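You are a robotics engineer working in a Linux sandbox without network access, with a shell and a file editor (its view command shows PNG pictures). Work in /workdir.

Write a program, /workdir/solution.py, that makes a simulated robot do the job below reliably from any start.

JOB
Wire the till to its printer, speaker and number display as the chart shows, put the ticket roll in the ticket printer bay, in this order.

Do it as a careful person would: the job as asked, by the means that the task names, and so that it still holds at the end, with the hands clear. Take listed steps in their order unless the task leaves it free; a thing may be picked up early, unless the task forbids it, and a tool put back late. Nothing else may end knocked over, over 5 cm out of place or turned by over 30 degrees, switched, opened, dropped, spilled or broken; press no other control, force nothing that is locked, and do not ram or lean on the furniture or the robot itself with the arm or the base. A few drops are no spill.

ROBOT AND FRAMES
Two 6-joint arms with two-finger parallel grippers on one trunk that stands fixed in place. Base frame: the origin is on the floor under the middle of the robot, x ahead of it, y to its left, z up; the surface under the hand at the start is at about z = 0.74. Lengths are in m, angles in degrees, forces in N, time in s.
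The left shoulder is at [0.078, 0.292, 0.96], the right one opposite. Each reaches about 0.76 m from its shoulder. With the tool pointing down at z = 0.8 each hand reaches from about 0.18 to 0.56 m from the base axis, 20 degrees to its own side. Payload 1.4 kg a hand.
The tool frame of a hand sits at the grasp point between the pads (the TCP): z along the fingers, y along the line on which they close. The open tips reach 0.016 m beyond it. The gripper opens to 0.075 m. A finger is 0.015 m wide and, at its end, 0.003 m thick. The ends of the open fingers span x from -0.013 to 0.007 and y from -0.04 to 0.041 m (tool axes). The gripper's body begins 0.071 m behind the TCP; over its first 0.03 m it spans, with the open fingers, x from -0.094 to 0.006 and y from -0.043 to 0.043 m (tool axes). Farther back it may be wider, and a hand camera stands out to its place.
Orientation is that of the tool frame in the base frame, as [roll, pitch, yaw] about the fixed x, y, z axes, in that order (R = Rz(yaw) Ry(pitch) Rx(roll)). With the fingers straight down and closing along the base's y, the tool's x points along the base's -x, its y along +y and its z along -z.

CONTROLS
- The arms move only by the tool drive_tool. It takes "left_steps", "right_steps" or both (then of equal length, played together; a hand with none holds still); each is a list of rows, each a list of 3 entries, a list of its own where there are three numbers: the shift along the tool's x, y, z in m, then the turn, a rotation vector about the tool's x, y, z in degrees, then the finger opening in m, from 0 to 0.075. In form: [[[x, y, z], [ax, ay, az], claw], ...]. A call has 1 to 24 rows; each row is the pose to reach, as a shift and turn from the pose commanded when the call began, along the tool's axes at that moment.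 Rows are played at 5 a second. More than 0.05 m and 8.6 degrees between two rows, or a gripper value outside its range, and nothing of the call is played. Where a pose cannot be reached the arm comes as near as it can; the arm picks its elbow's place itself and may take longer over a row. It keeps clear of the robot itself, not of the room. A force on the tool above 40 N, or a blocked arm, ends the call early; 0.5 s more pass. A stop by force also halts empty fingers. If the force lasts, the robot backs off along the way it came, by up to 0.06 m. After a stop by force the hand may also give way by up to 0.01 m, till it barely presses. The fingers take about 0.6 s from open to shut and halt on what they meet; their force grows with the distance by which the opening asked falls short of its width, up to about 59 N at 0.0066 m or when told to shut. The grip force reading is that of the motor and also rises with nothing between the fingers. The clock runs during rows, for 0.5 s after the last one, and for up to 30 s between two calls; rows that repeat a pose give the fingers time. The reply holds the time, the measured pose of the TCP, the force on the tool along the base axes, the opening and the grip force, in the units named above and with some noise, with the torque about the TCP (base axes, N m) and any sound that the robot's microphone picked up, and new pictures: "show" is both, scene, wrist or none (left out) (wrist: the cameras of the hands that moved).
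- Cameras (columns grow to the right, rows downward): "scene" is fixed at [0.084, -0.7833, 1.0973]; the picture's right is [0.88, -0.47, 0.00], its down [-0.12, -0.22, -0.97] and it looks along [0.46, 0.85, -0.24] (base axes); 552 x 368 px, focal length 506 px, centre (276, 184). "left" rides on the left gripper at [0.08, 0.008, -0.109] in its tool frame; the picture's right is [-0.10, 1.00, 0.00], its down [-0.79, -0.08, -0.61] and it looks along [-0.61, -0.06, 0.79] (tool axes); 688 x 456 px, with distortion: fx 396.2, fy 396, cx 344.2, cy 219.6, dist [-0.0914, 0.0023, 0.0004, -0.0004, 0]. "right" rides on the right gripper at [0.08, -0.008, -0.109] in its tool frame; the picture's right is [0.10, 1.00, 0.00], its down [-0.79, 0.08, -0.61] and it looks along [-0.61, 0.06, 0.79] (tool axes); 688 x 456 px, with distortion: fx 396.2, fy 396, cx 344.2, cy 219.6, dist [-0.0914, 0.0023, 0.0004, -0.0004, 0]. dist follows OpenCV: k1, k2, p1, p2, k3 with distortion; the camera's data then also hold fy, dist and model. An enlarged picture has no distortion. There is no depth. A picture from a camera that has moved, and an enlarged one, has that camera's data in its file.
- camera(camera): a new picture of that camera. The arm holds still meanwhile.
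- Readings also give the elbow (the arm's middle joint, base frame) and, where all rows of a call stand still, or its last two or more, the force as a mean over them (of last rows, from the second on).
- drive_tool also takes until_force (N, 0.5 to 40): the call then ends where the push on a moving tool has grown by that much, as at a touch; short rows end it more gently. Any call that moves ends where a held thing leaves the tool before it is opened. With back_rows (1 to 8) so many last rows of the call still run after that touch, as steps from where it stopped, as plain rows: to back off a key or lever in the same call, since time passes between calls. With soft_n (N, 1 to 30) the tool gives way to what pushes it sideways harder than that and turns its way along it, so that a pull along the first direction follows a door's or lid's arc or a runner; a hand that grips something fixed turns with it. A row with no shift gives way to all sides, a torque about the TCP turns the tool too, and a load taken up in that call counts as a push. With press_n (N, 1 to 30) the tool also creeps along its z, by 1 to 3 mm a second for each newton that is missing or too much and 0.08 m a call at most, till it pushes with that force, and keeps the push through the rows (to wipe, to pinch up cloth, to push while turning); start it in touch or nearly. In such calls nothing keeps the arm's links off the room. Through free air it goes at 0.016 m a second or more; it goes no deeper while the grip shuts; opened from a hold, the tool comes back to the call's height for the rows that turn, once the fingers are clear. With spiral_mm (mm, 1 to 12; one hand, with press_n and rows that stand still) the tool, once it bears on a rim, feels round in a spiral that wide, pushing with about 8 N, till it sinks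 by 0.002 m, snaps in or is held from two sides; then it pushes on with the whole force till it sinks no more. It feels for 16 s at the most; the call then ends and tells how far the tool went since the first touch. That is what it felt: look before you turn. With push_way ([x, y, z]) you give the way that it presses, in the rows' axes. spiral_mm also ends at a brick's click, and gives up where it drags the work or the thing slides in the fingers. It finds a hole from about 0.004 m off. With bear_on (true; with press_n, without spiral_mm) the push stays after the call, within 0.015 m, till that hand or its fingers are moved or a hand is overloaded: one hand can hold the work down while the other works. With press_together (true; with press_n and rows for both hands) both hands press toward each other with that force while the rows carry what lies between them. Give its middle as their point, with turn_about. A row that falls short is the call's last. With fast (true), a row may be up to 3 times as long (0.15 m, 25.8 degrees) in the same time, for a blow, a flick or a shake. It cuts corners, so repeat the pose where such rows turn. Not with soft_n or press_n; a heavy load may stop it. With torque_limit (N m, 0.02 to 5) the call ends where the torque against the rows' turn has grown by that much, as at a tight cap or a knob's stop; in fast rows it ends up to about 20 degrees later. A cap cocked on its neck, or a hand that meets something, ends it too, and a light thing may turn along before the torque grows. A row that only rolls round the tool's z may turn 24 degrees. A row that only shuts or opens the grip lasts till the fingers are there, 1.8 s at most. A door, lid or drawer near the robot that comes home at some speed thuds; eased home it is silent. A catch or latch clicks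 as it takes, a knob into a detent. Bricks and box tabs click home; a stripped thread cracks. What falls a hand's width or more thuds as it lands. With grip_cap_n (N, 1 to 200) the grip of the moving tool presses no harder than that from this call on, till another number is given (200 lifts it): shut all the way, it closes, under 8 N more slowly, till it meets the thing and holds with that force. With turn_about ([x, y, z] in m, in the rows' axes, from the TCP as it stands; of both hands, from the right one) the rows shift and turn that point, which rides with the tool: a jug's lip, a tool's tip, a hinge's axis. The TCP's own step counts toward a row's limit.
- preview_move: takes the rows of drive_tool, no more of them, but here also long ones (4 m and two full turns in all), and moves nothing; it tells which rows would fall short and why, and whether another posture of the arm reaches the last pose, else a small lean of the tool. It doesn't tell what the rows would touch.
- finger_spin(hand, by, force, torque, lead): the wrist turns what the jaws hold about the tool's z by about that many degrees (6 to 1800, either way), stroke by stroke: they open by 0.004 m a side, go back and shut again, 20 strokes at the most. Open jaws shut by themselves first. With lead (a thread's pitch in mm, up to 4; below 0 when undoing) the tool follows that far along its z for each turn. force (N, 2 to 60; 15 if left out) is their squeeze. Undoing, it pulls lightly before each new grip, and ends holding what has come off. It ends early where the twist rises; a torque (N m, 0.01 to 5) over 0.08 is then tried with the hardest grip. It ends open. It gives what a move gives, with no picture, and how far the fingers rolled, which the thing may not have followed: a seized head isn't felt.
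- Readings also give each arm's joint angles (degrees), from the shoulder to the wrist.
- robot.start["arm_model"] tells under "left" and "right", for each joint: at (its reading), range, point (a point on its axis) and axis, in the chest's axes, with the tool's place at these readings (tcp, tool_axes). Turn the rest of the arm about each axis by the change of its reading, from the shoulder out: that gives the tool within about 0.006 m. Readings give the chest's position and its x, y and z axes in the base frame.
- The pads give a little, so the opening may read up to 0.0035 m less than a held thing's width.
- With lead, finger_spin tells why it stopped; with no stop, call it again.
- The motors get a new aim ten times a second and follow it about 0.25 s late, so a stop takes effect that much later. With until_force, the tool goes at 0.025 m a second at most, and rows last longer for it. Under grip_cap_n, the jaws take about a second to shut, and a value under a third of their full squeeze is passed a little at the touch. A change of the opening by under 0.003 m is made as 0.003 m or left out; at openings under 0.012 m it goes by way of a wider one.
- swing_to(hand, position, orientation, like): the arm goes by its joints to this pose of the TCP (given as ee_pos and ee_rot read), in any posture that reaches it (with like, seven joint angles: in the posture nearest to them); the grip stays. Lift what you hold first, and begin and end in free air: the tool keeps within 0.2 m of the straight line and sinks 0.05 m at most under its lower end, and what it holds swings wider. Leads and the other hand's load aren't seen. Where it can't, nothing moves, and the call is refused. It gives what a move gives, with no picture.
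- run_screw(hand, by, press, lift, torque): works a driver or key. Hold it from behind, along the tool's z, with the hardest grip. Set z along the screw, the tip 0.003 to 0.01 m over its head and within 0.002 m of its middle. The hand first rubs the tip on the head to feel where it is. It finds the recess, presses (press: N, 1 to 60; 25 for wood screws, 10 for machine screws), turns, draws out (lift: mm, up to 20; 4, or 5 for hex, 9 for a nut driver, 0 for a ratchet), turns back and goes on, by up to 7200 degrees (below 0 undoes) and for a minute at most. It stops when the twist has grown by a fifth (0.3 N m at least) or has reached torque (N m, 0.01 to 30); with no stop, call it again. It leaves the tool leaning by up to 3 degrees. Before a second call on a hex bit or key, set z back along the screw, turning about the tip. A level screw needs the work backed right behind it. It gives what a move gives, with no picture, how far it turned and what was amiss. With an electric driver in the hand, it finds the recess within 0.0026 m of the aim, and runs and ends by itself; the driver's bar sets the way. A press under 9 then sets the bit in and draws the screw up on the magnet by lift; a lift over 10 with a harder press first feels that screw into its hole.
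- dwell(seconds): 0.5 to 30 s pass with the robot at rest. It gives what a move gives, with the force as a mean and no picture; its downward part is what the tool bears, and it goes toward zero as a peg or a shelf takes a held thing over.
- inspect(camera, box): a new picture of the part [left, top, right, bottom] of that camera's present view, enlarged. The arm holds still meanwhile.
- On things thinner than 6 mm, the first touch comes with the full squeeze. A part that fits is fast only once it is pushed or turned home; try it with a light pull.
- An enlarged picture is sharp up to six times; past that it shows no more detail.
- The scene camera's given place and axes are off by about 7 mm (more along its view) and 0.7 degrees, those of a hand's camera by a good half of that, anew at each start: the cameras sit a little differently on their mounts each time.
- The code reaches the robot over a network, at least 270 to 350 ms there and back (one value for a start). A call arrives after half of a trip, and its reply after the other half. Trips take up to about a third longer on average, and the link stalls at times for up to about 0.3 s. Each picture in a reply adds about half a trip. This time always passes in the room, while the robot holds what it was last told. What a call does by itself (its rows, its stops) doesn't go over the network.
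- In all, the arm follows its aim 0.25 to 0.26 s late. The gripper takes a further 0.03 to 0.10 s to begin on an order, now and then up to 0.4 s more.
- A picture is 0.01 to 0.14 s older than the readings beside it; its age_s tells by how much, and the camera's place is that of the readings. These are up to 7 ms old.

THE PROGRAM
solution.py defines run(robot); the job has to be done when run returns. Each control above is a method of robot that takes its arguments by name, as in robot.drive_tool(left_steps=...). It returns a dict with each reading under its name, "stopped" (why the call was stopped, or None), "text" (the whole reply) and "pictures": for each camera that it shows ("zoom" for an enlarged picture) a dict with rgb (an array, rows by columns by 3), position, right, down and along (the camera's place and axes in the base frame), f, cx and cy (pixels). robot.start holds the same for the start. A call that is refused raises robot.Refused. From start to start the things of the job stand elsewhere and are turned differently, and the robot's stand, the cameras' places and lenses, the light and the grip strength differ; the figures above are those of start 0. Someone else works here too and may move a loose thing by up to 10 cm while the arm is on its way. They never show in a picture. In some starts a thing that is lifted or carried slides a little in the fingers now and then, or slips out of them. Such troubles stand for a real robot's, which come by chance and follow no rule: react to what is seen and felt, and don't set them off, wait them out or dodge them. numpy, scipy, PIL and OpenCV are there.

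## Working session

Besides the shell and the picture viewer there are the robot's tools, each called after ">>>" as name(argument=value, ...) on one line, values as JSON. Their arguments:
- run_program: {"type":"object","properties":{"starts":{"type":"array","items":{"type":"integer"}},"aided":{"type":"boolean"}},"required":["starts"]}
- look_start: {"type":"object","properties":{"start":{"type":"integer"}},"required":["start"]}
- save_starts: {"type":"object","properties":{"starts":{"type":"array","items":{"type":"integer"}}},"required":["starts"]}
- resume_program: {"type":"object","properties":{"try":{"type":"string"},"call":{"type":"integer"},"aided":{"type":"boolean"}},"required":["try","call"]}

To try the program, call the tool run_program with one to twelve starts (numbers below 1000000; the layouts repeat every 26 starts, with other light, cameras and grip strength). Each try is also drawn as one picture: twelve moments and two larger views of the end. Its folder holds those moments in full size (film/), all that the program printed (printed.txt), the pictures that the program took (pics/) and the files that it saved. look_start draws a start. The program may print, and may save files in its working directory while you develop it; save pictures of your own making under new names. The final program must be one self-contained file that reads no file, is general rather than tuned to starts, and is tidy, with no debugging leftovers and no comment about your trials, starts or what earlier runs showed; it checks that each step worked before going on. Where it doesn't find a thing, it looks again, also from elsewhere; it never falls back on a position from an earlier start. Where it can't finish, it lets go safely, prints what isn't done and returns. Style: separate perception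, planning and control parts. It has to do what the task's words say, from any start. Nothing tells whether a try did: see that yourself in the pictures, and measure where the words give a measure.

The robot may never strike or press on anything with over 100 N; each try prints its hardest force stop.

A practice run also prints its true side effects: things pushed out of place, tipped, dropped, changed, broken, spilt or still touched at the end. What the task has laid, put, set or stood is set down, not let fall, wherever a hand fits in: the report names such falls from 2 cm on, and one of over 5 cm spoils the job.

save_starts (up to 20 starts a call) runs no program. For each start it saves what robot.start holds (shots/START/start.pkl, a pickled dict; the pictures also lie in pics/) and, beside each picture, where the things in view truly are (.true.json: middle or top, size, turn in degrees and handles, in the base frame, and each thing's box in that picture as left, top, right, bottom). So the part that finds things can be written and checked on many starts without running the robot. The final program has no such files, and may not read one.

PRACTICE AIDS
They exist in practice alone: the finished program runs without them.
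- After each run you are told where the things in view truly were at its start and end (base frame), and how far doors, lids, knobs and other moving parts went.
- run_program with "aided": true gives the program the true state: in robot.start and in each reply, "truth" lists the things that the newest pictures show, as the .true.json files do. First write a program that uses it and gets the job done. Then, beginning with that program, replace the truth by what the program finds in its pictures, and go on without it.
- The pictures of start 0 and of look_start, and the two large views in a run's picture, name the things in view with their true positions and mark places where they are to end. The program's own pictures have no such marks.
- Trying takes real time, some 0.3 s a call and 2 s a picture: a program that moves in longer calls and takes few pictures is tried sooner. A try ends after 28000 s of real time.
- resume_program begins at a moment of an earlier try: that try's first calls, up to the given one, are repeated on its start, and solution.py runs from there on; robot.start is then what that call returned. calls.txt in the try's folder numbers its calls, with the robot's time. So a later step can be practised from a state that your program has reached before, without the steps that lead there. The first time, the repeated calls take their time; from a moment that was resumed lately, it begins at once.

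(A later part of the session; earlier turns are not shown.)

>>> run_program(starts=[84,62,86,87,88,89,90,91,92,93,94,95], aided=true)

```text
start 84: the program ran to its end; ended at 497 s after 358 calls; force stops 0; side effects: none; picture: runs/032_start84/film.png
truly, at the start (base frame, m): blue lead middle [0.358, 0.087, 0.743]; blue plug middle [0.419, -0.025, 0.746], turned -110.0 degrees; blue plug middle [0.476, 0.135, 0.746], turned -110.0 degrees; green lead middle [0.336, -0.154, 0.743]; green plug middle [0.436, -0.137, 0.746], turned -121.0 degrees; green plug middle [0.369, -0.249, 0.746], turned -121.0 degrees; red lead middle [0.302, -0.231, 0.742]; red plug middle [0.452, -0.078, 0.746], turned -98.0 degrees; red plug middle [0.406, -0.42, 0.746], turned -98.0 degrees; ticket roll middle [0.489, 0.343, 0.773], turned 85.0 degrees; ticket printer bay top [0.584, 0.21, 0.82], turned -90.0 degrees; roll holder middle [0.49, 0.343, 0.745], turned 85.0 degrees; cream till middle [0.674, -0.049, 0.808], turned -88.0 degrees
truly, at the end (base frame, m): blue lead middle [0.419, 0.125, 0.767]; blue plug middle [0.499, 0.036, 0.785], turned -88.0 degrees; blue plug middle [0.523, 0.21, 0.785], turned -90.0 degrees; green lead middle [0.436, -0.221, 0.777]; green plug middle [0.505, -0.154, 0.785], turned -88.0 degrees; green plug middle [0.523, -0.28, 0.785], turned -90.0 degrees; red lead middle [0.384, -0.247, 0.757]; red plug middle [0.5, -0.075, 0.785], turned -88.0 degrees; red plug middle [0.522, -0.415, 0.785], turned -90.0 degrees; ticket roll middle [0.586, 0.212, 0.849], turned 90.0 degrees; ticket printer bay top [0.584, 0.21, 0.82], turned -90.0 degrees; roll holder middle [0.49, 0.343, 0.745], turned 85.0 degrees
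[49] Plugged the blue lead into the printer.
[95] Plugged the blue lead into the till.
[149] Plugged the green lead into the till.
[193] Plugged the green lead into the speaker.
[247] Plugged the red lead into the till.
[291] Plugged the red lead into the display.
[358] The job is done.
[358] real time 743 cpu 46

start 62: the program ran to its end; ended at 434 s after 285 calls; force stops 13, the hardest at 44 N; side effects: none; picture: runs/032_start62/film.png
truly, at the start (base frame, m): blue lead middle [0.311, 0.118, 0.743]; blue plug middle [0.377, 0.008, 0.746], turned -107.0 degrees; blue plug middle [0.427, 0.171, 0.746], turned -107.0 degrees; green lead middle [0.221, -0.184, 0.744]; green plug middle [0.244, -0.082, 0.746], turned -50.0 degrees; green plug middle [0.318, -0.189, 0.746], turned -50.0 degrees; red lead middle [0.244, -0.246, 0.742]; red plug middle [0.393, -0.092, 0.746], turned -98.0 degrees; red plug middle [0.347, -0.434, 0.746], turned -98.0 degrees; ticket roll middle [0.31, 0.407, 0.773], turned 13.0 degrees; ticket printer bay top [0.534, 0.16, 0.82], turned -90.0 degrees; roll holder middle [0.31, 0.406, 0.745], turned 13.0 degrees; cream till middle [0.64, -0.076, 0.808], turned -84.0 degrees
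truly, at the end (base frame, m): blue lead middle [0.344, 0.101, 0.766]; blue plug middle [0.398, 0.014, 0.785], turned -92.0 degrees; blue plug middle [0.473, 0.16, 0.785], turned -90.0 degrees; green lead middle [0.363, -0.264, 0.776]; green plug middle [0.383, -0.177, 0.784], turned -89.0 degrees; green plug middle [0.473, -0.33, 0.785], turned -90.0 degrees; red lead middle [0.235, -0.27, 0.742]; red plug middle [0.378, -0.097, 0.746], turned -88.0 degrees; red plug middle [0.348, -0.435, 0.746], turned -86.0 degrees; ticket roll middle [0.31, 0.407, 0.773], turned 13.0 degrees; ticket printer bay top [0.534, 0.16, 0.82], turned -90.0 degrees; roll holder middle [0.31, 0.406, 0.745], turned 13.0 degrees; cream till middle [0.566, -0.083, 0.808], turned -92.0 degrees
 now the measured one.
[255] Trying again, as the right arm did not get there: stopped in row 2 (right hand): the force on the tool passed its limit at 40 N (the readings are from after the stop); the commanded pose is now the measured one.
[258] Trying again, as the right arm did not get there: stopped in row 2 (right hand): the force on the tool passed its limit at 40 N (the readings are from after the stop); the commanded pose is now the measured one.
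[261] Trying again, as the right arm did not get there: stopped in row 2 (right hand): the force on the tool passed its limit at 43 N (the readings are from after the stop); the commanded pose is now the measured one.
[264] Trying again, as the right arm did not get there: stopped in row 2 (right hand): the force on the tool passed its limit at 40 N (the readings are from after the stop); the commanded pose is now the measured one.
[267] Trying again, as the right arm did not get there: stopped in row 2 (right hand): the force on the tool passed its limit at 41 N (the readings are from after the stop); the commanded pose is now the measured one.
[270] Trying again, as the right arm did not get there: stopped in row 2 (right hand): the force on the tool passed its limit at 40 N (the readings are from after the stop); the commanded pose is now the measured one.
[273] Trying again, as the right arm did not get there: stopped in row 2 (right hand): the force on the tool passed its limit at 40 N (the readings are from after the stop); the commanded pose is now the measured one.
[276] Trying again, as the right arm did not get there: stopped in row 2 (right hand): the force on the tool passed its limit at 40 N (the readings are from after the stop); the commanded pose is now the measured one.
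[279] Trying again, as the right arm did not get there: stopped in row 2 (right hand): the force on the tool passed its limit at 44 N (the readings are from after the stop); the commanded pose is now the measured one.
[282] Trying again, as the right arm did not get there: stopped in row 2 (right hand): the force on the tool passed its limit at 41 N (the readings are from after the stop); the commanded pose is now the measured one.
[285] Going on, though the right arm did not get there: stopped in row 2 (right hand): the held thing left the tool; the commanded pose is now the measured one.
[285] Not done: wiring the till to the speaker, wiring the till to the display, putting the roll in the bay.
[285] real time 717 cpu 35

start 86: the program ran to its end; ended at 559 s after 382 calls; force stops 0; side effects: none; picture: runs/032_start86/film.png
truly, at the start (base frame, m): blue lead middle [0.34, 0.32, 0.743]; blue plug middle [0.442, 0.244, 0.746], turned -85.0 degrees; blue plug middle [0.427, 0.413, 0.746], turned -85.0 degrees; green lead middle [0.38, -0.064, 0.743]; green plug middle [0.444, 0.014, 0.746], turned -80.0 degrees; green plug middle [0.468, -0.114, 0.746], turned -80.0 degrees; red lead middle [0.299, -0.069, 0.742]; red plug middle [0.404, 0.118, 0.746], turned -83.0 degrees; red plug middle [0.449, -0.224, 0.746], turned -83.0 degrees; ticket roll middle [0.445, 0.479, 0.773], turned 158.0 degrees; roll holder middle [0.445, 0.48, 0.745], turned 158.0 degrees
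truly, at the end (base frame, m): blue lead middle [0.418, 0.278, 0.766]; blue plug middle [0.497, 0.19, 0.785], turned -89.0 degrees; blue plug middle [0.523, 0.36, 0.785], turned -90.0 degrees; green lead middle [0.436, -0.069, 0.777]; green plug middle [0.501, -0.001, 0.785], turned -89.0 degrees; green plug middle [0.524, -0.13, 0.785], turned -90.0 degrees; red lead middle [0.383, -0.098, 0.757]; red plug middle [0.497, 0.079, 0.785], turned -89.0 degrees; red plug middle [0.522, -0.265, 0.785], turned -90.0 degrees; ticket roll middle [0.586, 0.361, 0.849], turned 90.0 degrees; ticket printer bay top [0.584, 0.36, 0.82], turned -90.0 degrees; roll holder middle [0.444, 0.48, 0.745], turned 159.0 degrees
[47] Plugged the blue lead into the till.
[119] Plugged the blue lead into the printer.
[171] Plugged the green lead into the speaker.
[217] Plugged the green lead into the till.
[269] Plugged the red lead into the display.
[311] Plugged the red lead into the till.
[382] The job is done.
[382] real time 834 cpu 45

start 87: the program ran to its end; ended at 520 s after 368 calls; force stops 0; side effects: none; picture: runs/032_start87/film.png
truly, at the start (base frame, m): blue lead middle [0.356, 0.072, 0.743]; blue plug middle [0.471, 0.017, 0.746], turned -74.0 degrees; blue plug middle [0.424, 0.18, 0.746], turned -74.0 degrees; green lead middle [0.363, -0.203, 0.743]; green plug middle [0.43, -0.128, 0.746], turned -82.0 degrees; green plug middle [0.449, -0.257, 0.746], turned -82.0 degrees; red lead middle [0.299, -0.21, 0.742]; red plug middle [0.411, -0.026, 0.746], turned -85.0 degrees; red plug middle [0.443, -0.369, 0.746], turned -85.0 degrees; ticket roll middle [0.449, 0.293, 0.773], turned 7.0 degrees; roll holder middle [0.449, 0.293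, 0.745], turned 7.0 degrees
truly, at the end (base frame, m): blue lead middle [0.422, 0.128, 0.766]; blue plug middle [0.507, 0.045, 0.785], turned -87.0 degrees; blue plug middle [0.523, 0.21, 0.785], turned -90.0 degrees; green lead middle [0.443, -0.215, 0.777]; green plug middle [0.516, -0.144, 0.785], turned -87.0 degrees; green plug middle [0.524, -0.28, 0.785], turned -90.0 degrees; red lead middle [0.391, -0.245, 0.757]; red plug middle [0.511, -0.065, 0.785], turned -87.0 degrees; red plug middle [0.522, -0.415, 0.785], turned -90.0 degrees; ticket roll middle [0.585, 0.209, 0.849], turned 90.0 degrees; ticket printer bay top [0.584, 0.21, 0.82], turned -90.0 degrees; roll holder middle [0.449, 0.293, 0.745], turned 7.0 degrees
[52] Plugged the blue lead into the printer.
[111] Plugged the blue lead into the till.
[162] Plugged the green lead into the speaker.
[208] Plugged the green lead into the till.
[263] Plugged the red lead into the display.
[306] Plugged the red lead into the till.
[368] The job is done.
[368] real time 778 cpu 46

start 88: the program ran to its end; ended at 601 s after 414 calls; force stops 0; side effects: none; picture: runs/032_start88/film.png
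truly, at the start (base frame, m): blue lead middle [0.311, 0.118, 0.743]; blue plug middle [0.377, 0.008, 0.746], turned -107.0 degrees; blue plug middle [0.427, 0.171, 0.746], turned -107.0 degrees; green lead middle [0.221, -0.184, 0.744]; green plug middle [0.244, -0.082, 0.746], turned -50.0 degrees; green plug middle [0.318, -0.189, 0.746], turned -50.0 degrees; red lead middle [0.244, -0.246, 0.742]; red plug middle [0.393, -0.092, 0.746], turned -98.0 degrees; red plug middle [0.347, -0.434, 0.746], turned -98.0 degrees; ticket roll middle [0.31, 0.407, 0.773], turned 13.0 degrees; ticket printer bay top [0.534, 0.16, 0.82], turned -90.0 degrees; roll holder middle [0.31, 0.406, 0.745], turned 13.0 degrees; cream till middle [0.64, -0.076, 0.808], turned -84.0 degrees
truly, at the end (base frame, m): blue lead middle [0.373, 0.077, 0.767]; blue plug middle [0.459, -0.003, 0.785], turned -84.0 degrees; blue plug middle [0.473, 0.16, 0.785], turned -90.0 degrees; green lead middle [0.399, -0.263, 0.777]; green plug middle [0.478, -0.193, 0.785], turned -84.0 degrees; green plug middle [0.473, -0.33, 0.785], turned -90.0 degrees; red lead middle [0.344, -0.295, 0.757]; red plug middle [0.468, -0.113, 0.785], turned -84.0 degrees; red plug middle [0.472, -0.465, 0.785], turned -90.0 degrees; ticket roll middle [0.534, 0.159, 0.849], turned -90.0 degrees; ticket printer bay top [0.534, 0.16, 0.82], turned -90.0 degrees; roll holder middle [0.309, 0.406, 0.745], turned 13.0 degrees
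[57] Plugged the blue lead into the till.
[137] Plugged the blue lead into the printer.
[200] Plugged the green lead into the speaker.
[244] Plugged the green lead into the till.
[295] Plugged the red lead into the display.
[338] Plugged the red lead into the till.
[409] Trying again, as the roll is not before the fingers.
[414] The job is done.
[414] real time 840 cpu 53

start 89: the program ran to its end; ended at 570 s after 402 calls; force stops 0; side effects: none; picture: runs/032_start89/film.png
truly, at the start (base frame, m): blue lead middle [0.341, 0.206, 0.743]; blue plug middle [0.453, 0.144, 0.746], turned -77.0 degrees; blue plug middle [0.415, 0.31, 0.746], turned -77.0 degrees; green lead middle [0.343, -0.042, 0.743]; green plug middle [0.4, 0.042, 0.746], turned -74.0 degrees; green plug middle [0.436, -0.083, 0.746], turned -74.0 degrees; red lead middle [0.291, -0.051, 0.743]; red plug middle [0.386, 0.144, 0.747], turned -78.0 degrees; red plug middle [0.448, -0.198, 0.746], turned -80.0 degrees; ticket roll middle [0.554, 0.474, 0.773], turned -10.0 degrees; ticket printer bay top [0.584, 0.36, 0.82], turned -90.0 degrees; cream till middle [0.676, 0.109, 0.808], turned -88.0 degrees; roll holder middle [0.554, 0.474, 0.745], turned -10.0 degrees
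truly, at the end (base frame, m): blue lead middle [0.421, 0.266, 0.767]; green lead middle [0.439, -0.066, 0.777]; green plug middle [0.507, 0.004, 0.785], turned -88.0 degrees; green plug middle [0.524, -0.13, 0.785], turned -90.0 degrees; red lead middle [0.388, -0.093, 0.755]; red plug middle [0.502, 0.084, 0.785], turned -88.0 degrees; red plug middle [0.522, -0.265, 0.785], turned -90.0 degrees; ticket roll middle [0.584, 0.36, 0.849], turned -90.0 degrees; ticket printer bay top [0.584, 0.36, 0.82], turned -90.0 degrees; roll holder middle [0.554, 0.474, 0.745], turned -10.0 degrees
[47] Plugged the blue lead into the printer.
[90] Plugged the blue lead into the till.
[156] Plugged the green lead into the speaker.
[202] Plugged the green lead into the till.
[256] Plugged the red lead into the display.
[331] Plugged the red lead into the till.
[402] The job is done.
[402] real time 850 cpu 49

start 90: the program ran to its end; ended at 585 s after 377 calls; force stops 0; side effects: none; picture: runs/032_start90/film.png
truly, at the start (base frame, m): blue lead middle [0.378, 0.068, 0.743]; blue plug middle [0.469, -0.023, 0.746], turned -93.0 degrees; blue plug middle [0.478, 0.147, 0.746], turned -93.0 degrees; green lead middle [0.319, -0.267, 0.743]; green plug middle [0.401, -0.207, 0.746], turned -94.0 degrees; green plug middle [0.392, -0.337, 0.746], turned -94.0 degrees; red lead middle [0.251, -0.271, 0.739]; red plug middle [0.358, -0.084, 0.746], turned -83.0 degrees; red plug middle [0.399, -0.427, 0.746], turned -83.0 degrees; ticket roll middle [0.411, 0.349, 0.773], turned -29.0 degrees; ticket printer bay top [0.584, 0.11, 0.82], turned -90.0 degrees; roll holder middle [0.411, 0.349, 0.745], turned -29.0 degrees
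truly, at the end (base frame, m): blue lead middle [0.447, 0.018, 0.767]; blue plug middle [0.554, -0.067, 0.785], turned -92.0 degrees; blue plug middle [0.523, 0.11, 0.785], turned -90.0 degrees; green lead middle [0.458, -0.313, 0.777]; green plug middle [0.548, -0.256, 0.785], turned -92.0 degrees; green plug middle [0.523, -0.38, 0.785], turned -90.0 degrees; red lead middle [0.408, -0.343, 0.757]; red plug middle [0.548, -0.176, 0.785], turned -92.0 degrees; red plug middle [0.521, -0.515, 0.785], turned -90.0 degrees; ticket roll middle [0.588, 0.109, 0.849], turned -90.0 degrees; ticket printer bay top [0.584, 0.11, 0.82], turned -90.0 degrees; roll holder middle [0.411, 0.349, 0.745], turned -29.0 degrees
[63] Plugged the blue lead into the till.
[107] Plugged the blue lead into the printer.
[164] Plugged the green lead into the speaker.
[207] Plugged the green lead into the till.
[263] Plugged the red lead into the display.
[307] Plugged the red lead into the till.
[377] The job is done.
[377] real time 825 cpu 49

start 91: the program ran to its end; ended at 567 s after 389 calls; force stops 0; side effects: none; picture: runs/032_start91/film.png
truly, at the start (base frame, m): blue lead middle [0.299, 0.053, 0.743]; blue plug middle [0.366, -0.056, 0.746], turned -107.0 degrees; blue plug middle [0.415, 0.107, 0.746], turned -107.0 degrees; green lead middle [0.332, -0.249, 0.743]; green plug middle [0.416, -0.192, 0.746], turned -96.0 degrees; green plug middle [0.403, -0.321, 0.746], turned -96.0 degrees; red lead middle [0.292, -0.321, 0.742]; red plug middle [0.412, -0.143, 0.746], turned -87.0 degrees; red plug middle [0.43, -0.487, 0.746], turned -87.0 degrees; ticket roll middle [0.276, 0.21, 0.773], turned -27.0 degrees; ticket printer bay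 top [0.534, 0.16, 0.82], turned -90.0 degrees; roll holder middle [0.276, 0.209, 0.745], turned -27.0 degrees; cream till middle [0.628, -0.097, 0.808], turned -87.0 degrees
truly, at the end (base frame, m): blue lead middle [0.371, 0.074, 0.767]; blue plug middle [0.451, -0.016, 0.785], turned -87.0 degrees; blue plug middle [0.474, 0.16, 0.785], turned -90.0 degrees; green lead middle [0.39, -0.271, 0.777]; green plug middle [0.462, -0.206, 0.785], turned -87.0 degrees; green plug middle [0.474, -0.33, 0.785], turned -90.0 degrees; red lead middle [0.335, -0.299, 0.757]; red plug middle [0.455, -0.126, 0.785], turned -87.0 degrees; red plug middle [0.472, -0.465, 0.785], turned -90.0 degrees; ticket roll middle [0.533, 0.159, 0.849], turned -90.0 degrees; ticket printer bay top [0.534, 0.16, 0.82], turned -90.0 degrees; roll holder middle [0.275, 0.21, 0.745], turned -27.0 degrees
[85] Plugged the blue lead into the printer.
[130] Plugged the blue lead into the till.
[184] Plugged the green lead into the till.
[227] Plugged the green lead into the speaker.
[279] Plugged the red lead into the till.
[323] Plugged the red lead into the display.
[389] The job is done.
[389] real time 797 cpu 48

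start 92: the program ran to its end; ended at 482 s after 350 calls; force stops 0; side effects: none; picture: runs/032_start92/film.png
truly, at the start (base frame, m): blue lead middle [0.287, 0.283, 0.743]; blue plug middle [0.371, 0.186, 0.746], turned -97.0 degrees; blue plug middle [0.392, 0.355, 0.746], turned -97.0 degrees; green lead middle [0.298, -0.127, 0.743]; green plug middle [0.323, -0.029, 0.746], turned -54.0 degrees; green plug middle [0.399, -0.135, 0.746], turned -54.0 degrees; red lead middle [0.228, -0.098, 0.742]; red plug middle [0.373, 0.061, 0.746], turned -96.0 degrees; red plug middle [0.339, -0.283, 0.746], turned -96.0 degrees; ticket roll middle [0.468, 0.429, 0.773], turned 59.0 degrees; ticket printer bay top [0.534, 0.31, 0.82], turned -90.0 degrees; roll holder middle [0.469, 0.428, 0.745], turned 59.0 degrees; cream till middle [0.642, 0.065, 0.808], turned -87.0 degrees
truly, at the end (base frame, m): blue lead middle [0.375, 0.227, 0.767]; blue plug middle [0.464, 0.146, 0.785], turned -87.0 degrees; blue plug middle [0.472, 0.31, 0.785], turned -89.0 degrees; green lead middle [0.398, -0.113, 0.777]; green plug middle [0.475, -0.044, 0.785], turned -87.0 degrees; green plug middle [0.474, -0.18, 0.785], turned -90.0 degrees; red lead middle [0.345, -0.143, 0.757]; red plug middle [0.469, 0.036, 0.785], turned -88.0 degrees; red plug middle [0.472, -0.315, 0.785], turned -90.0 degrees; ticket roll middle [0.536, 0.31, 0.849], turned 90.0 degrees; ticket printer bay top [0.534, 0.31, 0.82], turned -90.0 degrees; roll holder middle [0.469, 0.429, 0.745], turned 59.0 degrees
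[47] Plugged the blue lead into the till.
[91] Plugged the blue lead into the printer.
[143] Plugged the green lead into the speaker.
[187] Plugged the green lead into the till.
[239] Plugged the red lead into the display.
[284] Plugged the red lead into the till.
[350] The job is done.
[350] real time 712 cpu 43

start 93: the program ran to its end; ended at 594 s after 391 calls; force stops 0; side effects: none; picture: runs/032_start93/film.png
truly, at the start (base frame, m): blue lead middle [0.273, 0.316, 0.743]; blue plug middle [0.327, 0.2, 0.746], turned -114.0 degrees; blue plug middle [0.395, 0.356, 0.746], turned -114.0 degrees; green lead middle [0.347, 0.084, 0.743]; green plug middle [0.409, 0.165, 0.746], turned -77.0 degrees; green plug middle [0.438, 0.038, 0.746], turned -77.0 degrees; red lead middle [0.286, -0.071, 0.743]; red plug middle [0.398, 0.113, 0.746], turned -84.0 degrees; red plug middle [0.43, -0.231, 0.746], turned -85.0 degrees; ticket roll middle [0.379, 0.65, 0.773], turned -125.0 degrees; ticket printer bay top [0.534, 0.41, 0.82], turned -90.0 degrees; roll holder middle [0.379, 0.65, 0.745], turned -125.0 degrees
truly, at the end (base frame, m): blue lead middle [0.402, 0.325, 0.766]; blue plug middle [0.517, 0.247, 0.785], turned -98.0 degrees; blue plug middle [0.473, 0.41, 0.785], turned -90.0 degrees; green lead middle [0.408, -0.002, 0.777]; red lead middle [0.364, -0.03, 0.756]; red plug middle [0.499, 0.138, 0.785], turned -98.0 degrees; red plug middle [0.471, -0.215, 0.785], turned -89.0 degrees; ticket roll middle [0.534, 0.41, 0.849], turned -90.0 degrees; ticket printer bay top [0.534, 0.41, 0.82], turned -90.0 degrees
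[50] Plugged the blue lead into the printer.
[95] Plugged the blue lead into the till.
[145] Plugged the green lead into the speaker.
[189] Plugged the green lead into the till.
[273] Plugged the red lead into the till.
[316] Plugged the red lead into the display.
[391] The job is done.
[391] real time 889 cpu 48

start 94: the program ran to its end; ended at 543 s after 375 calls; force stops 0; side effects: none; picture: runs/032_start94/film.png
truly, at the start (base frame, m): blue lead middle [0.301, -0.029, 0.743]; blue plug middle [0.425, -0.056, 0.746], turned -60.0 degrees; blue plug middle [0.342, 0.092, 0.746], turned -61.0 degrees; green lead middle [0.266, -0.305, 0.743]; green plug middle [0.286, -0.206, 0.746], turned -51.0 degrees; green plug middle [0.368, -0.307, 0.746], turned -51.0 degrees; red lead middle [0.247, -0.235, 0.743]; red plug middle [0.417, -0.104, 0.747], turned -108.0 degrees; red plug middle [0.322, -0.437, 0.746], turned -106.0 degrees; ticket roll middle [0.437, 0.333, 0.773], turned 90.0 degrees; ticket printer bay top [0.534, 0.16, 0.82], turned -90.0 degrees; roll holder middle [0.437, 0.333, 0.745], turned 90.0 degrees; cream till middle [0.655, -0.111, 0.808], turned -93.0 degrees
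truly, at the end (base frame, m): blue lead middle [0.388, 0.073, 0.766]; blue plug middle [0.488, -0.012, 0.785], turned -93.0 degrees; blue plug middle [0.473, 0.16, 0.785], turned -90.0 degrees; green lead middle [0.399, -0.263, 0.777]; green plug middle [0.478, -0.201, 0.785], turned -93.0 degrees; green plug middle [0.474, -0.33, 0.785], turned -90.0 degrees; red lead middle [0.35, -0.292, 0.757]; red plug middle [0.48, -0.121, 0.785], turned -93.0 degrees; red plug middle [0.472, -0.465, 0.785], turned -90.0 degrees; ticket roll middle [0.534, 0.16, 0.849], turned 90.0 degrees; ticket printer bay top [0.534, 0.16, 0.82], turned -90.0 degrees; roll holder middle [0.437, 0.333, 0.745], turned 90.0 degrees
[51] Plugged the blue lead into the printer.
[94] Plugged the blue lead into the till.
[148] Plugged the green lead into the speaker.
[194] Plugged the green lead into the till.
[273] Plugged the red lead into the display.
[313] Plugged the red lead into the till.
[375] The job is done.
[375] real time 771 cpu 45

start 95: the program ran to its end; ended at 543 s after 388 calls; force stops 0; side effects: none; picture: runs/032_start95/film.png
truly, at the start (base frame, m): blue lead middle [0.329, 0.113, 0.743]; blue plug middle [0.402, 0.008, 0.746], turned -103.0 degrees; blue plug middle [0.441, 0.174, 0.746], turned -103.0 degrees; green lead middle [0.338, -0.308, 0.743]; green plug middle [0.423, -0.253, 0.746], turned -97.0 degrees; green plug middle [0.406, -0.382, 0.746], turned -97.0 degrees; red lead middle [0.232, -0.304, 0.742]; red plug middle [0.302, -0.101, 0.746], turned -72.0 degrees; red plug middle [0.407, -0.43, 0.746], turned -72.0 degrees; ticket roll middle [0.398, 0.278, 0.773], turned -106.0 degrees; ticket printer bay top [0.534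, 0.16, 0.82], turned -90.0 degrees; roll holder middle [0.397, 0.278, 0.745], turned -106.0 degrees; cream till middle [0.655, -0.123, 0.808], turned -97.0 degrees
truly, at the end (base frame, m): blue lead middle [0.391, 0.074, 0.767]; blue plug middle [0.495, -0.013, 0.785], turned -97.0 degrees; blue plug middle [0.473, 0.16, 0.785], turned -90.0 degrees; green lead middle [0.397, -0.263, 0.777]; green plug middle [0.472, -0.201, 0.785], turned -97.0 degrees; green plug middle [0.474, -0.33, 0.785], turned -89.0 degrees; red lead middle [0.351, -0.289, 0.757]; red plug middle [0.48, -0.121, 0.785], turned -97.0 degrees; red plug middle [0.472, -0.465, 0.785], turned -90.0 degrees; ticket roll middle [0.533, 0.161, 0.849], turned -89.0 degrees; ticket printer bay top [0.534, 0.16, 0.82], turned -90.0 degrees; roll holder middle [0.398, 0.278, 0.745], turned -106.0 degrees
[56] Plugged the blue lead into the till.
[103] Plugged the blue lead into the printer.
[155] Plugged the green lead into the till.
[199] Plugged the green lead into the speaker.
[252] Plugged the red lead into the display.
[322] Plugged the red lead into the till.
[388] The job is done.
[388] real time 797 cpu 50
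```

```bash
cd /workdir; ls; ls src dev; wc -l src/*
```

```text
__pycache__
dev
keep
pics
runs
shots
solution.py
src
start0
dev:
P.pkl
ba.py
ba2.py
build.sh
c22.json
dbg.sh
ed.py
fing.py
glyph.py
kinfit.py
lib0.py
lint.py
logger.py
m0.png
m1.png
m2.png
mk_picks.py
mkres.sh
montage.py
mv.sh
picks.pkl
plugs.pkl
poses.pkl
replay.py
sfm.py
src.py
stats.py
stats2.py
stats3.py
steps.py
t_13.py
t_22.py
t_22b.py
t_bay.py
t_bay2.py
t_depth.py
t_dims.py
t_ends.py
t_hand.py
t_held.py
t_k.py
t_lag.py
t_lag2.py
t_lag3.py
t_lay.py
t_len.py
t_pick.py
t_plug.py
t_prev.py
t_push.py
t_roll.py
t_roll2.py
t_roll3.py
t_roll4.py
t_row.py
t_seat.py
t_tips.py
t_tips2.py
t_track.py
t_way.py
t_world.py
tri.py
v1.py
v2.py
v3.py
v4.py
v5.py
wire.py
x0.pkl
x1.py
x10.py
x2.py
x3.py
x4.py
x5.py
x6.py
x7.py
x9.py
xres.py

src:
10_base.py
20_models.py
25_plugs.py
30_camera.py
40_world.py
50_outlines.py
55_roll.py
70_planning.py
80_control.py
84_plugging.py
86_loading.py
90_job.py
   143 src/10_base.py
   188 src/20_models.py
    47 src/25_plugs.py
   138 src/30_camera.py
   291 src/40_world.py
   259 src/50_outlines.py
   162 src/55_roll.py
   250 src/70_planning.py
   210 src/80_control.py
   289 src/84_plugging.py
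   150 src/86_loading.py
   149 src/90_job.py
  2276 total
```

```bash
cd /workdir; cat src/84_plugging.py
```

```text
# ======================================================================================
# Control: plugging in
# ======================================================================================

# How far the arm's links bend, unseen by its readings, for each newton of a push.
GIVE = 0.3 * MM
# How far to the left and up from a socket's middle a plug is aimed, one go after the other.
ASIDES = np.array([(0, 0), (0, 0), (-1.5, 0), (1.5, 0), (0, -1.5), (0, 1.5), (0, 0)]) * MM


class Plugging:
    """One hand's work on the plug for one port."""

    def __init__(self, arm, port):
        self.arm, self.port, self.lead = arm, port, port.lead
        self.planner, self.bearings = arm.planner, arm.bearings
        self.held, self.snapped, self.grips = None, False, []

    @property
    def socket(self):
        return self.bearings.socket(self.port)

    def holding(self):
        return self.arm.opening == 0 and -4 * MM < self.arm.reading("width") - self.lead.width < 1.5 * MM

    def sightings(self, end, views):
        """What shows of a loose end, where it lies or has slid to, in views given as (behind, away, swing)."""
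        def distance(other):
            return np.linalg.norm(other.middle - end.middle)

        for behind, away, swing in views:
            target = carry(level_frame(*end.middle[:2], end.heading), (-behind, 0, self.lead.height / 2))
            seen = self.arm.survey(self.lead, target, away, [end.heading + swing * DEG])
            yield from sorted((other for other in seen if distance(other) < 0.08), key=distance)

    def look_over(self, end):
        """The loose end as seen from close by, or None if its plug does not lie flat and in full view."""
        views = (0, 0.2, 0), (0, 0.24, 35), (0, 0.24, -35)
        return next((seen for seen in self.sightings(end, views) if seen.plug is not None), None)

    def trace(self, end):
        """The course of the cable behind a loose end."""
        views = (0.05, 0.3, 0), (0.08, 0.33, 35), (0.0, 0.33, -35)
        course = next((seen.course for seen in self.sightings(end, views) if len(seen.course) >= 4), None)
        if course is None:
            raise Trouble(f"the {self.lead.colour} plug is not where it was")
        return course

    def gets_to(self, pose):
        return self.planner.can_grasp(pose) and self.arm.way_to(shifted(pose, HOVER * UP), then=[pose]) is not None

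    def prepare(self):
        """Measures the socket and finds the grips with which the hand can bring a plug right home in it."""
        def brings_home(grip):
            return self.arm.way_to(self.socket @ frame(None, (-0.035, 0, 0)) @ grip, then=[self.socket @ grip])

        self.arm.study(self.port)
        self.arm.set_fingers(PLUG_OPENING)
        grips = filter(brings_home, map(plug_grip, self.planner.plugging_tilts(self.port)))
        self.grips = list(itertools.islice(grips, 3))
        if not self.grips:
            raise Hopeless(f"the {self.arm.hand} hand cannot reach the socket of the {self.port.device}")

    def plugging_grip(self, plug):
        """A grip that takes the lying plug and brings it home, or None."""
        return next((grip for grip in self.grips if self.gets_to(plug @ grip)), None)

    def spot_for(self, grip, tail=0.03):
        """A place to lay the plug with this grip, from which it can be taken for plugging in; or None."""
        spots = (spot for spot in self.planner.staging_spots(self.port, tail) if self.planner.can_grasp(spot @ grip))
        return next((s for s in spots if self.plugging_grip(s) is not None and self.gets_to(s @ grip)), None)

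    def grasp(self, plug):
        self.held = inverse(self.arm.pose) @ plug
        self.arm.set_fingers(0.0)
        self.arm.cargo = carry(self.held, box_corners(self.lead.box))

    def release(self):
        self.arm.set_fingers(self.lead.width + 0.014)
        self.held, self.arm.cargo = None, np.zeros((0, 3))

    def pick(self, plug, grip):
        """Closes in on the plug by sight, grips it and lifts it. Tells whether it was there to take."""
        arm = self.arm
        arm.go(shifted(plug @ grip, HOVER * UP))
        plug = plug_near(arm.look(), self.lead, plug)
        if plug is None:
            return False
        arm.follow([shifted(plug @ grip, 0.012 * UP)], 0.02)
        closer = plug_near(arm.look(), self.lead, plug)
        plug = plug if closer is None else closer
        arm.ease_down(plug @ grip)
        if arm.reading("force")[2] > 8:
            arm.follow([shifted(arm.pose, 1.5 * MM * UP)])
        elif np.linalg.norm(gap(arm.pose, plug @ grip)[:3]) > 2.2 * MM:
            arm.follow([plug @ grip])
        self.grasp(plug)
        self.held[1, 3] = 0
        if not self.holding():
            self.release()
        arm.follow([shifted(arm.pose, HOVER * UP)], 0.015)
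        return self.held is not None

    def lay_down(self, spot):
        """Lays the held plug on the table, and gives the loose end that it should then be."""
        arm, pose = self.arm, spot @ inverse(self.held)
        arm.go(shifted(pose, HOVER * UP), 0.025)
        lowest = carry(pose, np.vstack([arm.cargo, finger_end(1, self.lead.width)]))[:, 2].min()
        arm.ease_down(shifted(pose, UP * (TABLE_Z + 1 * MM - lowest)))
        self.release()
        arm.follow([shifted(arm.pose, HOVER * UP)], 0.02)
        return LooseEnd(carry(spot, self.lead.middle), spot)

    def relay(self, plug):
        """Moves a plug that lies badly to a better place. Gives its end there, or None if it cannot be taken."""
        for grip in from_both_ends(plug_grip, self.lead.middle):
            spot = self.spot_for(grip) if self.gets_to(plug @ grip) else None
            if spot is not None:
                return self.lay_down(spot) if self.pick(plug, grip) else None
        return None

    def take_cable(self, place, grip):
        """Closes in on the cable by sight and grips it. Gives the place as it proved to be."""
        arm = self.arm
        arm.go(shifted(place @ grip, HOVER * UP))
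        along, across, _ = carry(inverse(place), lead_points(arm.look(), self.lead)).T
        across = across[(np.abs(along) < 0.008) & (np.abs(across) < 0.025)]
        if not len(across):
            raise Trouble(f"the {self.lead.colour} lead is not below the fingers")
        place = place @ frame(None, (0, np.median(across), 0))
        arm.follow([shifted(place @ grip, HOVER / 2 * UP)], 0.008)
        arm.ease_down(place @ grip)
        return place

    def tug(self, end):
        """Draws a plug that cannot be taken to a better place by its cable, and gives its end there."""
        holds = self.planner.cable_holds(self.lead, self.trace(end))
        self.arm.set_fingers(PLUG_OPENING)
        for (distance, place), grip in itertools.product(holds, from_both_ends(lead_grip)):
            trailing, drawn = frame(None, (distance, 0, 3 * MM) - self.lead.middle), frame(None, (-0.03, 0, 0.02))
            if self.gets_to(place @ grip) and self.arm.way_to(place @ drawn @ grip):
                spot = self.spot_for(inverse(trailing) @ grip, distance)
                if spot is not None:
                    place = self.take_cable(place, grip)
                    self.grasp(place @ trailing)
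                    self.arm.follow([place @ drawn @ grip], 0.008)
                    return self.lay_down(spot)
        raise Hopeless(f"the {self.arm.hand} hand cannot take the {self.lead.colour} plug")

    def hand_at(self, depth, aside=(0, 0)):
        """The hand's pose with the plug's point so deep in the socket."""
        return self.socket @ frame(None, (depth - self.lead.tip, *aside)) @ inverse(self.held)

    def offset(self):
        """Where the plug's point is in the socket's frame."""
        return carry(inverse(self.socket) @ self.arm.pose @ self.held, self.lead.point)

    def sight(self, wide):
        """Looks at the plug in the fingers and at the socket's label behind it."""
        arm, width = self.arm, self.arm.reading("width")
        if not self.holding():
            raise Trouble(f"the {self.lead.colour} plug has left the fingers")
        if wide:
            self.bearings.glimpse(arm.look(), self.port, width, 7)
        picture = arm.look_closely(carry(arm.pose @ self.held, (0, 0, 0.01)))
        self.bearings.glimpse(picture, self.port, width, 3)
        held = held_plug(picture, self.lead, arm.pose, self.held, width)
        if held is None:
            raise Trouble(f"the {self.lead.colour} plug has slid in the fingers")
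        self.held = held
        if self.planner.hand_room(self.hand_at(self.lead.tip), width) < 4 * MM:
            raise Trouble(f"the {self.lead.colour} plug is held too short to go home")

    def line_up(self, aside):
        """Holds the plug's point just before the socket, so far from its middle."""
        for _ in range(3):
            self.arm.follow([self.hand_at(-4 * MM, aside)], 0.01)
            self.sight(wide=False)
            if np.linalg.norm(self.offset()[1:] - aside) < 1.2 * MM:
                return

    def push(self, depth, force, aside=(0, 0)):
        """Pushes along the socket, aiming at this depth. Tells whether the plug has snapped in."""
        self.arm.press(self.hand_at(depth, aside), carry(self.held, self.lead.point), force * self.socket[:3, 0])
        self.snapped = (self.snapped or "snap" in self.arm.sounds) and "pop" not in self.arm.sounds
        return self.snapped

    def enter(self, aside):
        """Slides the plug's tip into the socket. Tells whether it went in, rather than meeting the rim."""
        snapped = any(self.push(depth * MM, force, aside) for depth, force in ((0, 0), (4, 4), (10, 9)))
        return snapped or self.offset()[0] - 9 * GIVE > 5.3 * MM

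    def push_home(self):
        """Pushes harder and harder till the plug snaps in. Tells whether it then stands a light pull."""
        home = self.lead.tip + 1 * MM
        for force in range(12, 28, 3):
            if self.push(home + (force - 9) * GIVE, force) or self.arm.reading("force") @ self.socket[:3, 0] < -25:
                break
        holds = self.snapped and self.push(home, -3) and self.offset()[0] > self.lead.tip - 4 * MM
        for force in (9, 0):
            self.push(home, force)
        return holds

    def leave_plug(self):
        self.release()
        self.planner.bench.filled.add(self.port)
        self.arm.follow([shifted(self.arm.pose, 0.03 * UP - 0.02 * self.socket[:3, 0])], 0.02)

    def insert(self):
        """Brings the held plug to the socket by sight, pushes it home and lets go of it."""
        self.arm.go(self.hand_at(-0.02), 0.025)
        self.sight(wide=True)
        for attempt, aside in enumerate(ASIDES, 1):
            self.line_up(aside)
            if (self.enter(aside) or attempt == len(ASIDES)) and self.push_home():
                return self.leave_plug()
            self.push(-8 * MM, 0)
            self.sight(wide=True)
        raise Trouble(f"the {self.lead.colour} plug does not go home")

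    def plug_in(self, end):
        """Brings the loose end to lie well, takes its plug and pushes it home."""
        self.prepare()
        missed = False
        for _ in range(6):
            seen = self.look_over(end)
            if seen is None or missed and np.linalg.norm(seen.middle - end.middle) < 0.015:
                end, missed = self.tug(seen or end), False
                continue
            self.arm.set_fingers(PLUG_OPENING)
            grip = self.plugging_grip(seen.plug)
            if grip is not None and self.pick(seen.plug, grip):
                return self.insert()
            laid = self.relay(seen.plug) if grip is None else None
            end, missed = laid or seen, laid is None
        raise Trouble(f"the {self.lead.colour} plug cannot be brought to lie well")

    def examine(self, slack):
        """How far the plug is seen to stand out of its socket; a view that shows it within the slack settles it."""
        seen = []
        for swing in np.array([0, 30, -30]) * DEG:
            picture = self.arm.look_at(carry(self.socket, self.lead.middle), 0.21, [heading_of(self.socket) + swing])
            out = stands_out(picture, self.lead, self.socket) if picture else None
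            if out is not None and out < slack:
                return 0.0
            seen += [] if out is None else [out]
        return min(seen) if len(seen) > 1 else 0.0

    def push_again(self, out):
        """Takes a plug that stands so far out of its socket and pushes it home."""
        self.planner.bench.filled.discard(self.port)
        self.prepare()
        grip, plug = self.grips[0], self.socket @ frame(None, (-out, 0, 0))
        self.arm.go(shifted(plug @ grip, 0.03 * UP - 0.02 * self.socket[:3, 0]))
        self.arm.follow([plug @ grip], 0.008)
        self.grasp(plug)
        self.push_home()
        self.leave_plug()

    def confirm(self):
        """Looks whether the plug is right home, and pushes it again if it seems to stand out."""
        for slack in (2.5 * MM, 3.5 * MM, 4.5 * MM):
            out = self.examine(slack)
            if out == 0:
                return
            if out == np.inf:
                break
            self.push_again(out)
        self.planner.bench.filled.discard(self.port)
        raise Trouble(f"the {self.lead.colour} plug is not home in the {self.port.device}")

    def let_go(self):
        """After trouble: lays down what is held, or sees to a plug left in the socket, and lifts the hand."""
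        arm = self.arm
        at_socket = self.held is not None and np.linalg.norm(self.offset()) < 0.025
        if self.held is not None and arm.reading("width") > 1 * MM and arm.pose[2, 3] > TABLE_Z + 0.03:
            if at_socket:
                self.push(-0.015, 0)
            spot = self.spot_for(inverse(self.held))
            self.lay_down(self.planner.staging_spots(self.port, 0.0)[0] if spot is None else spot)
        elif at_socket:
            self.leave_plug()
            self.confirm()
        else:
            self.release()
            if arm.pose[2, 3] < TABLE_Z + 0.07:
                arm.follow([shifted(arm.pose, HOVER * UP)], 0.02)
```

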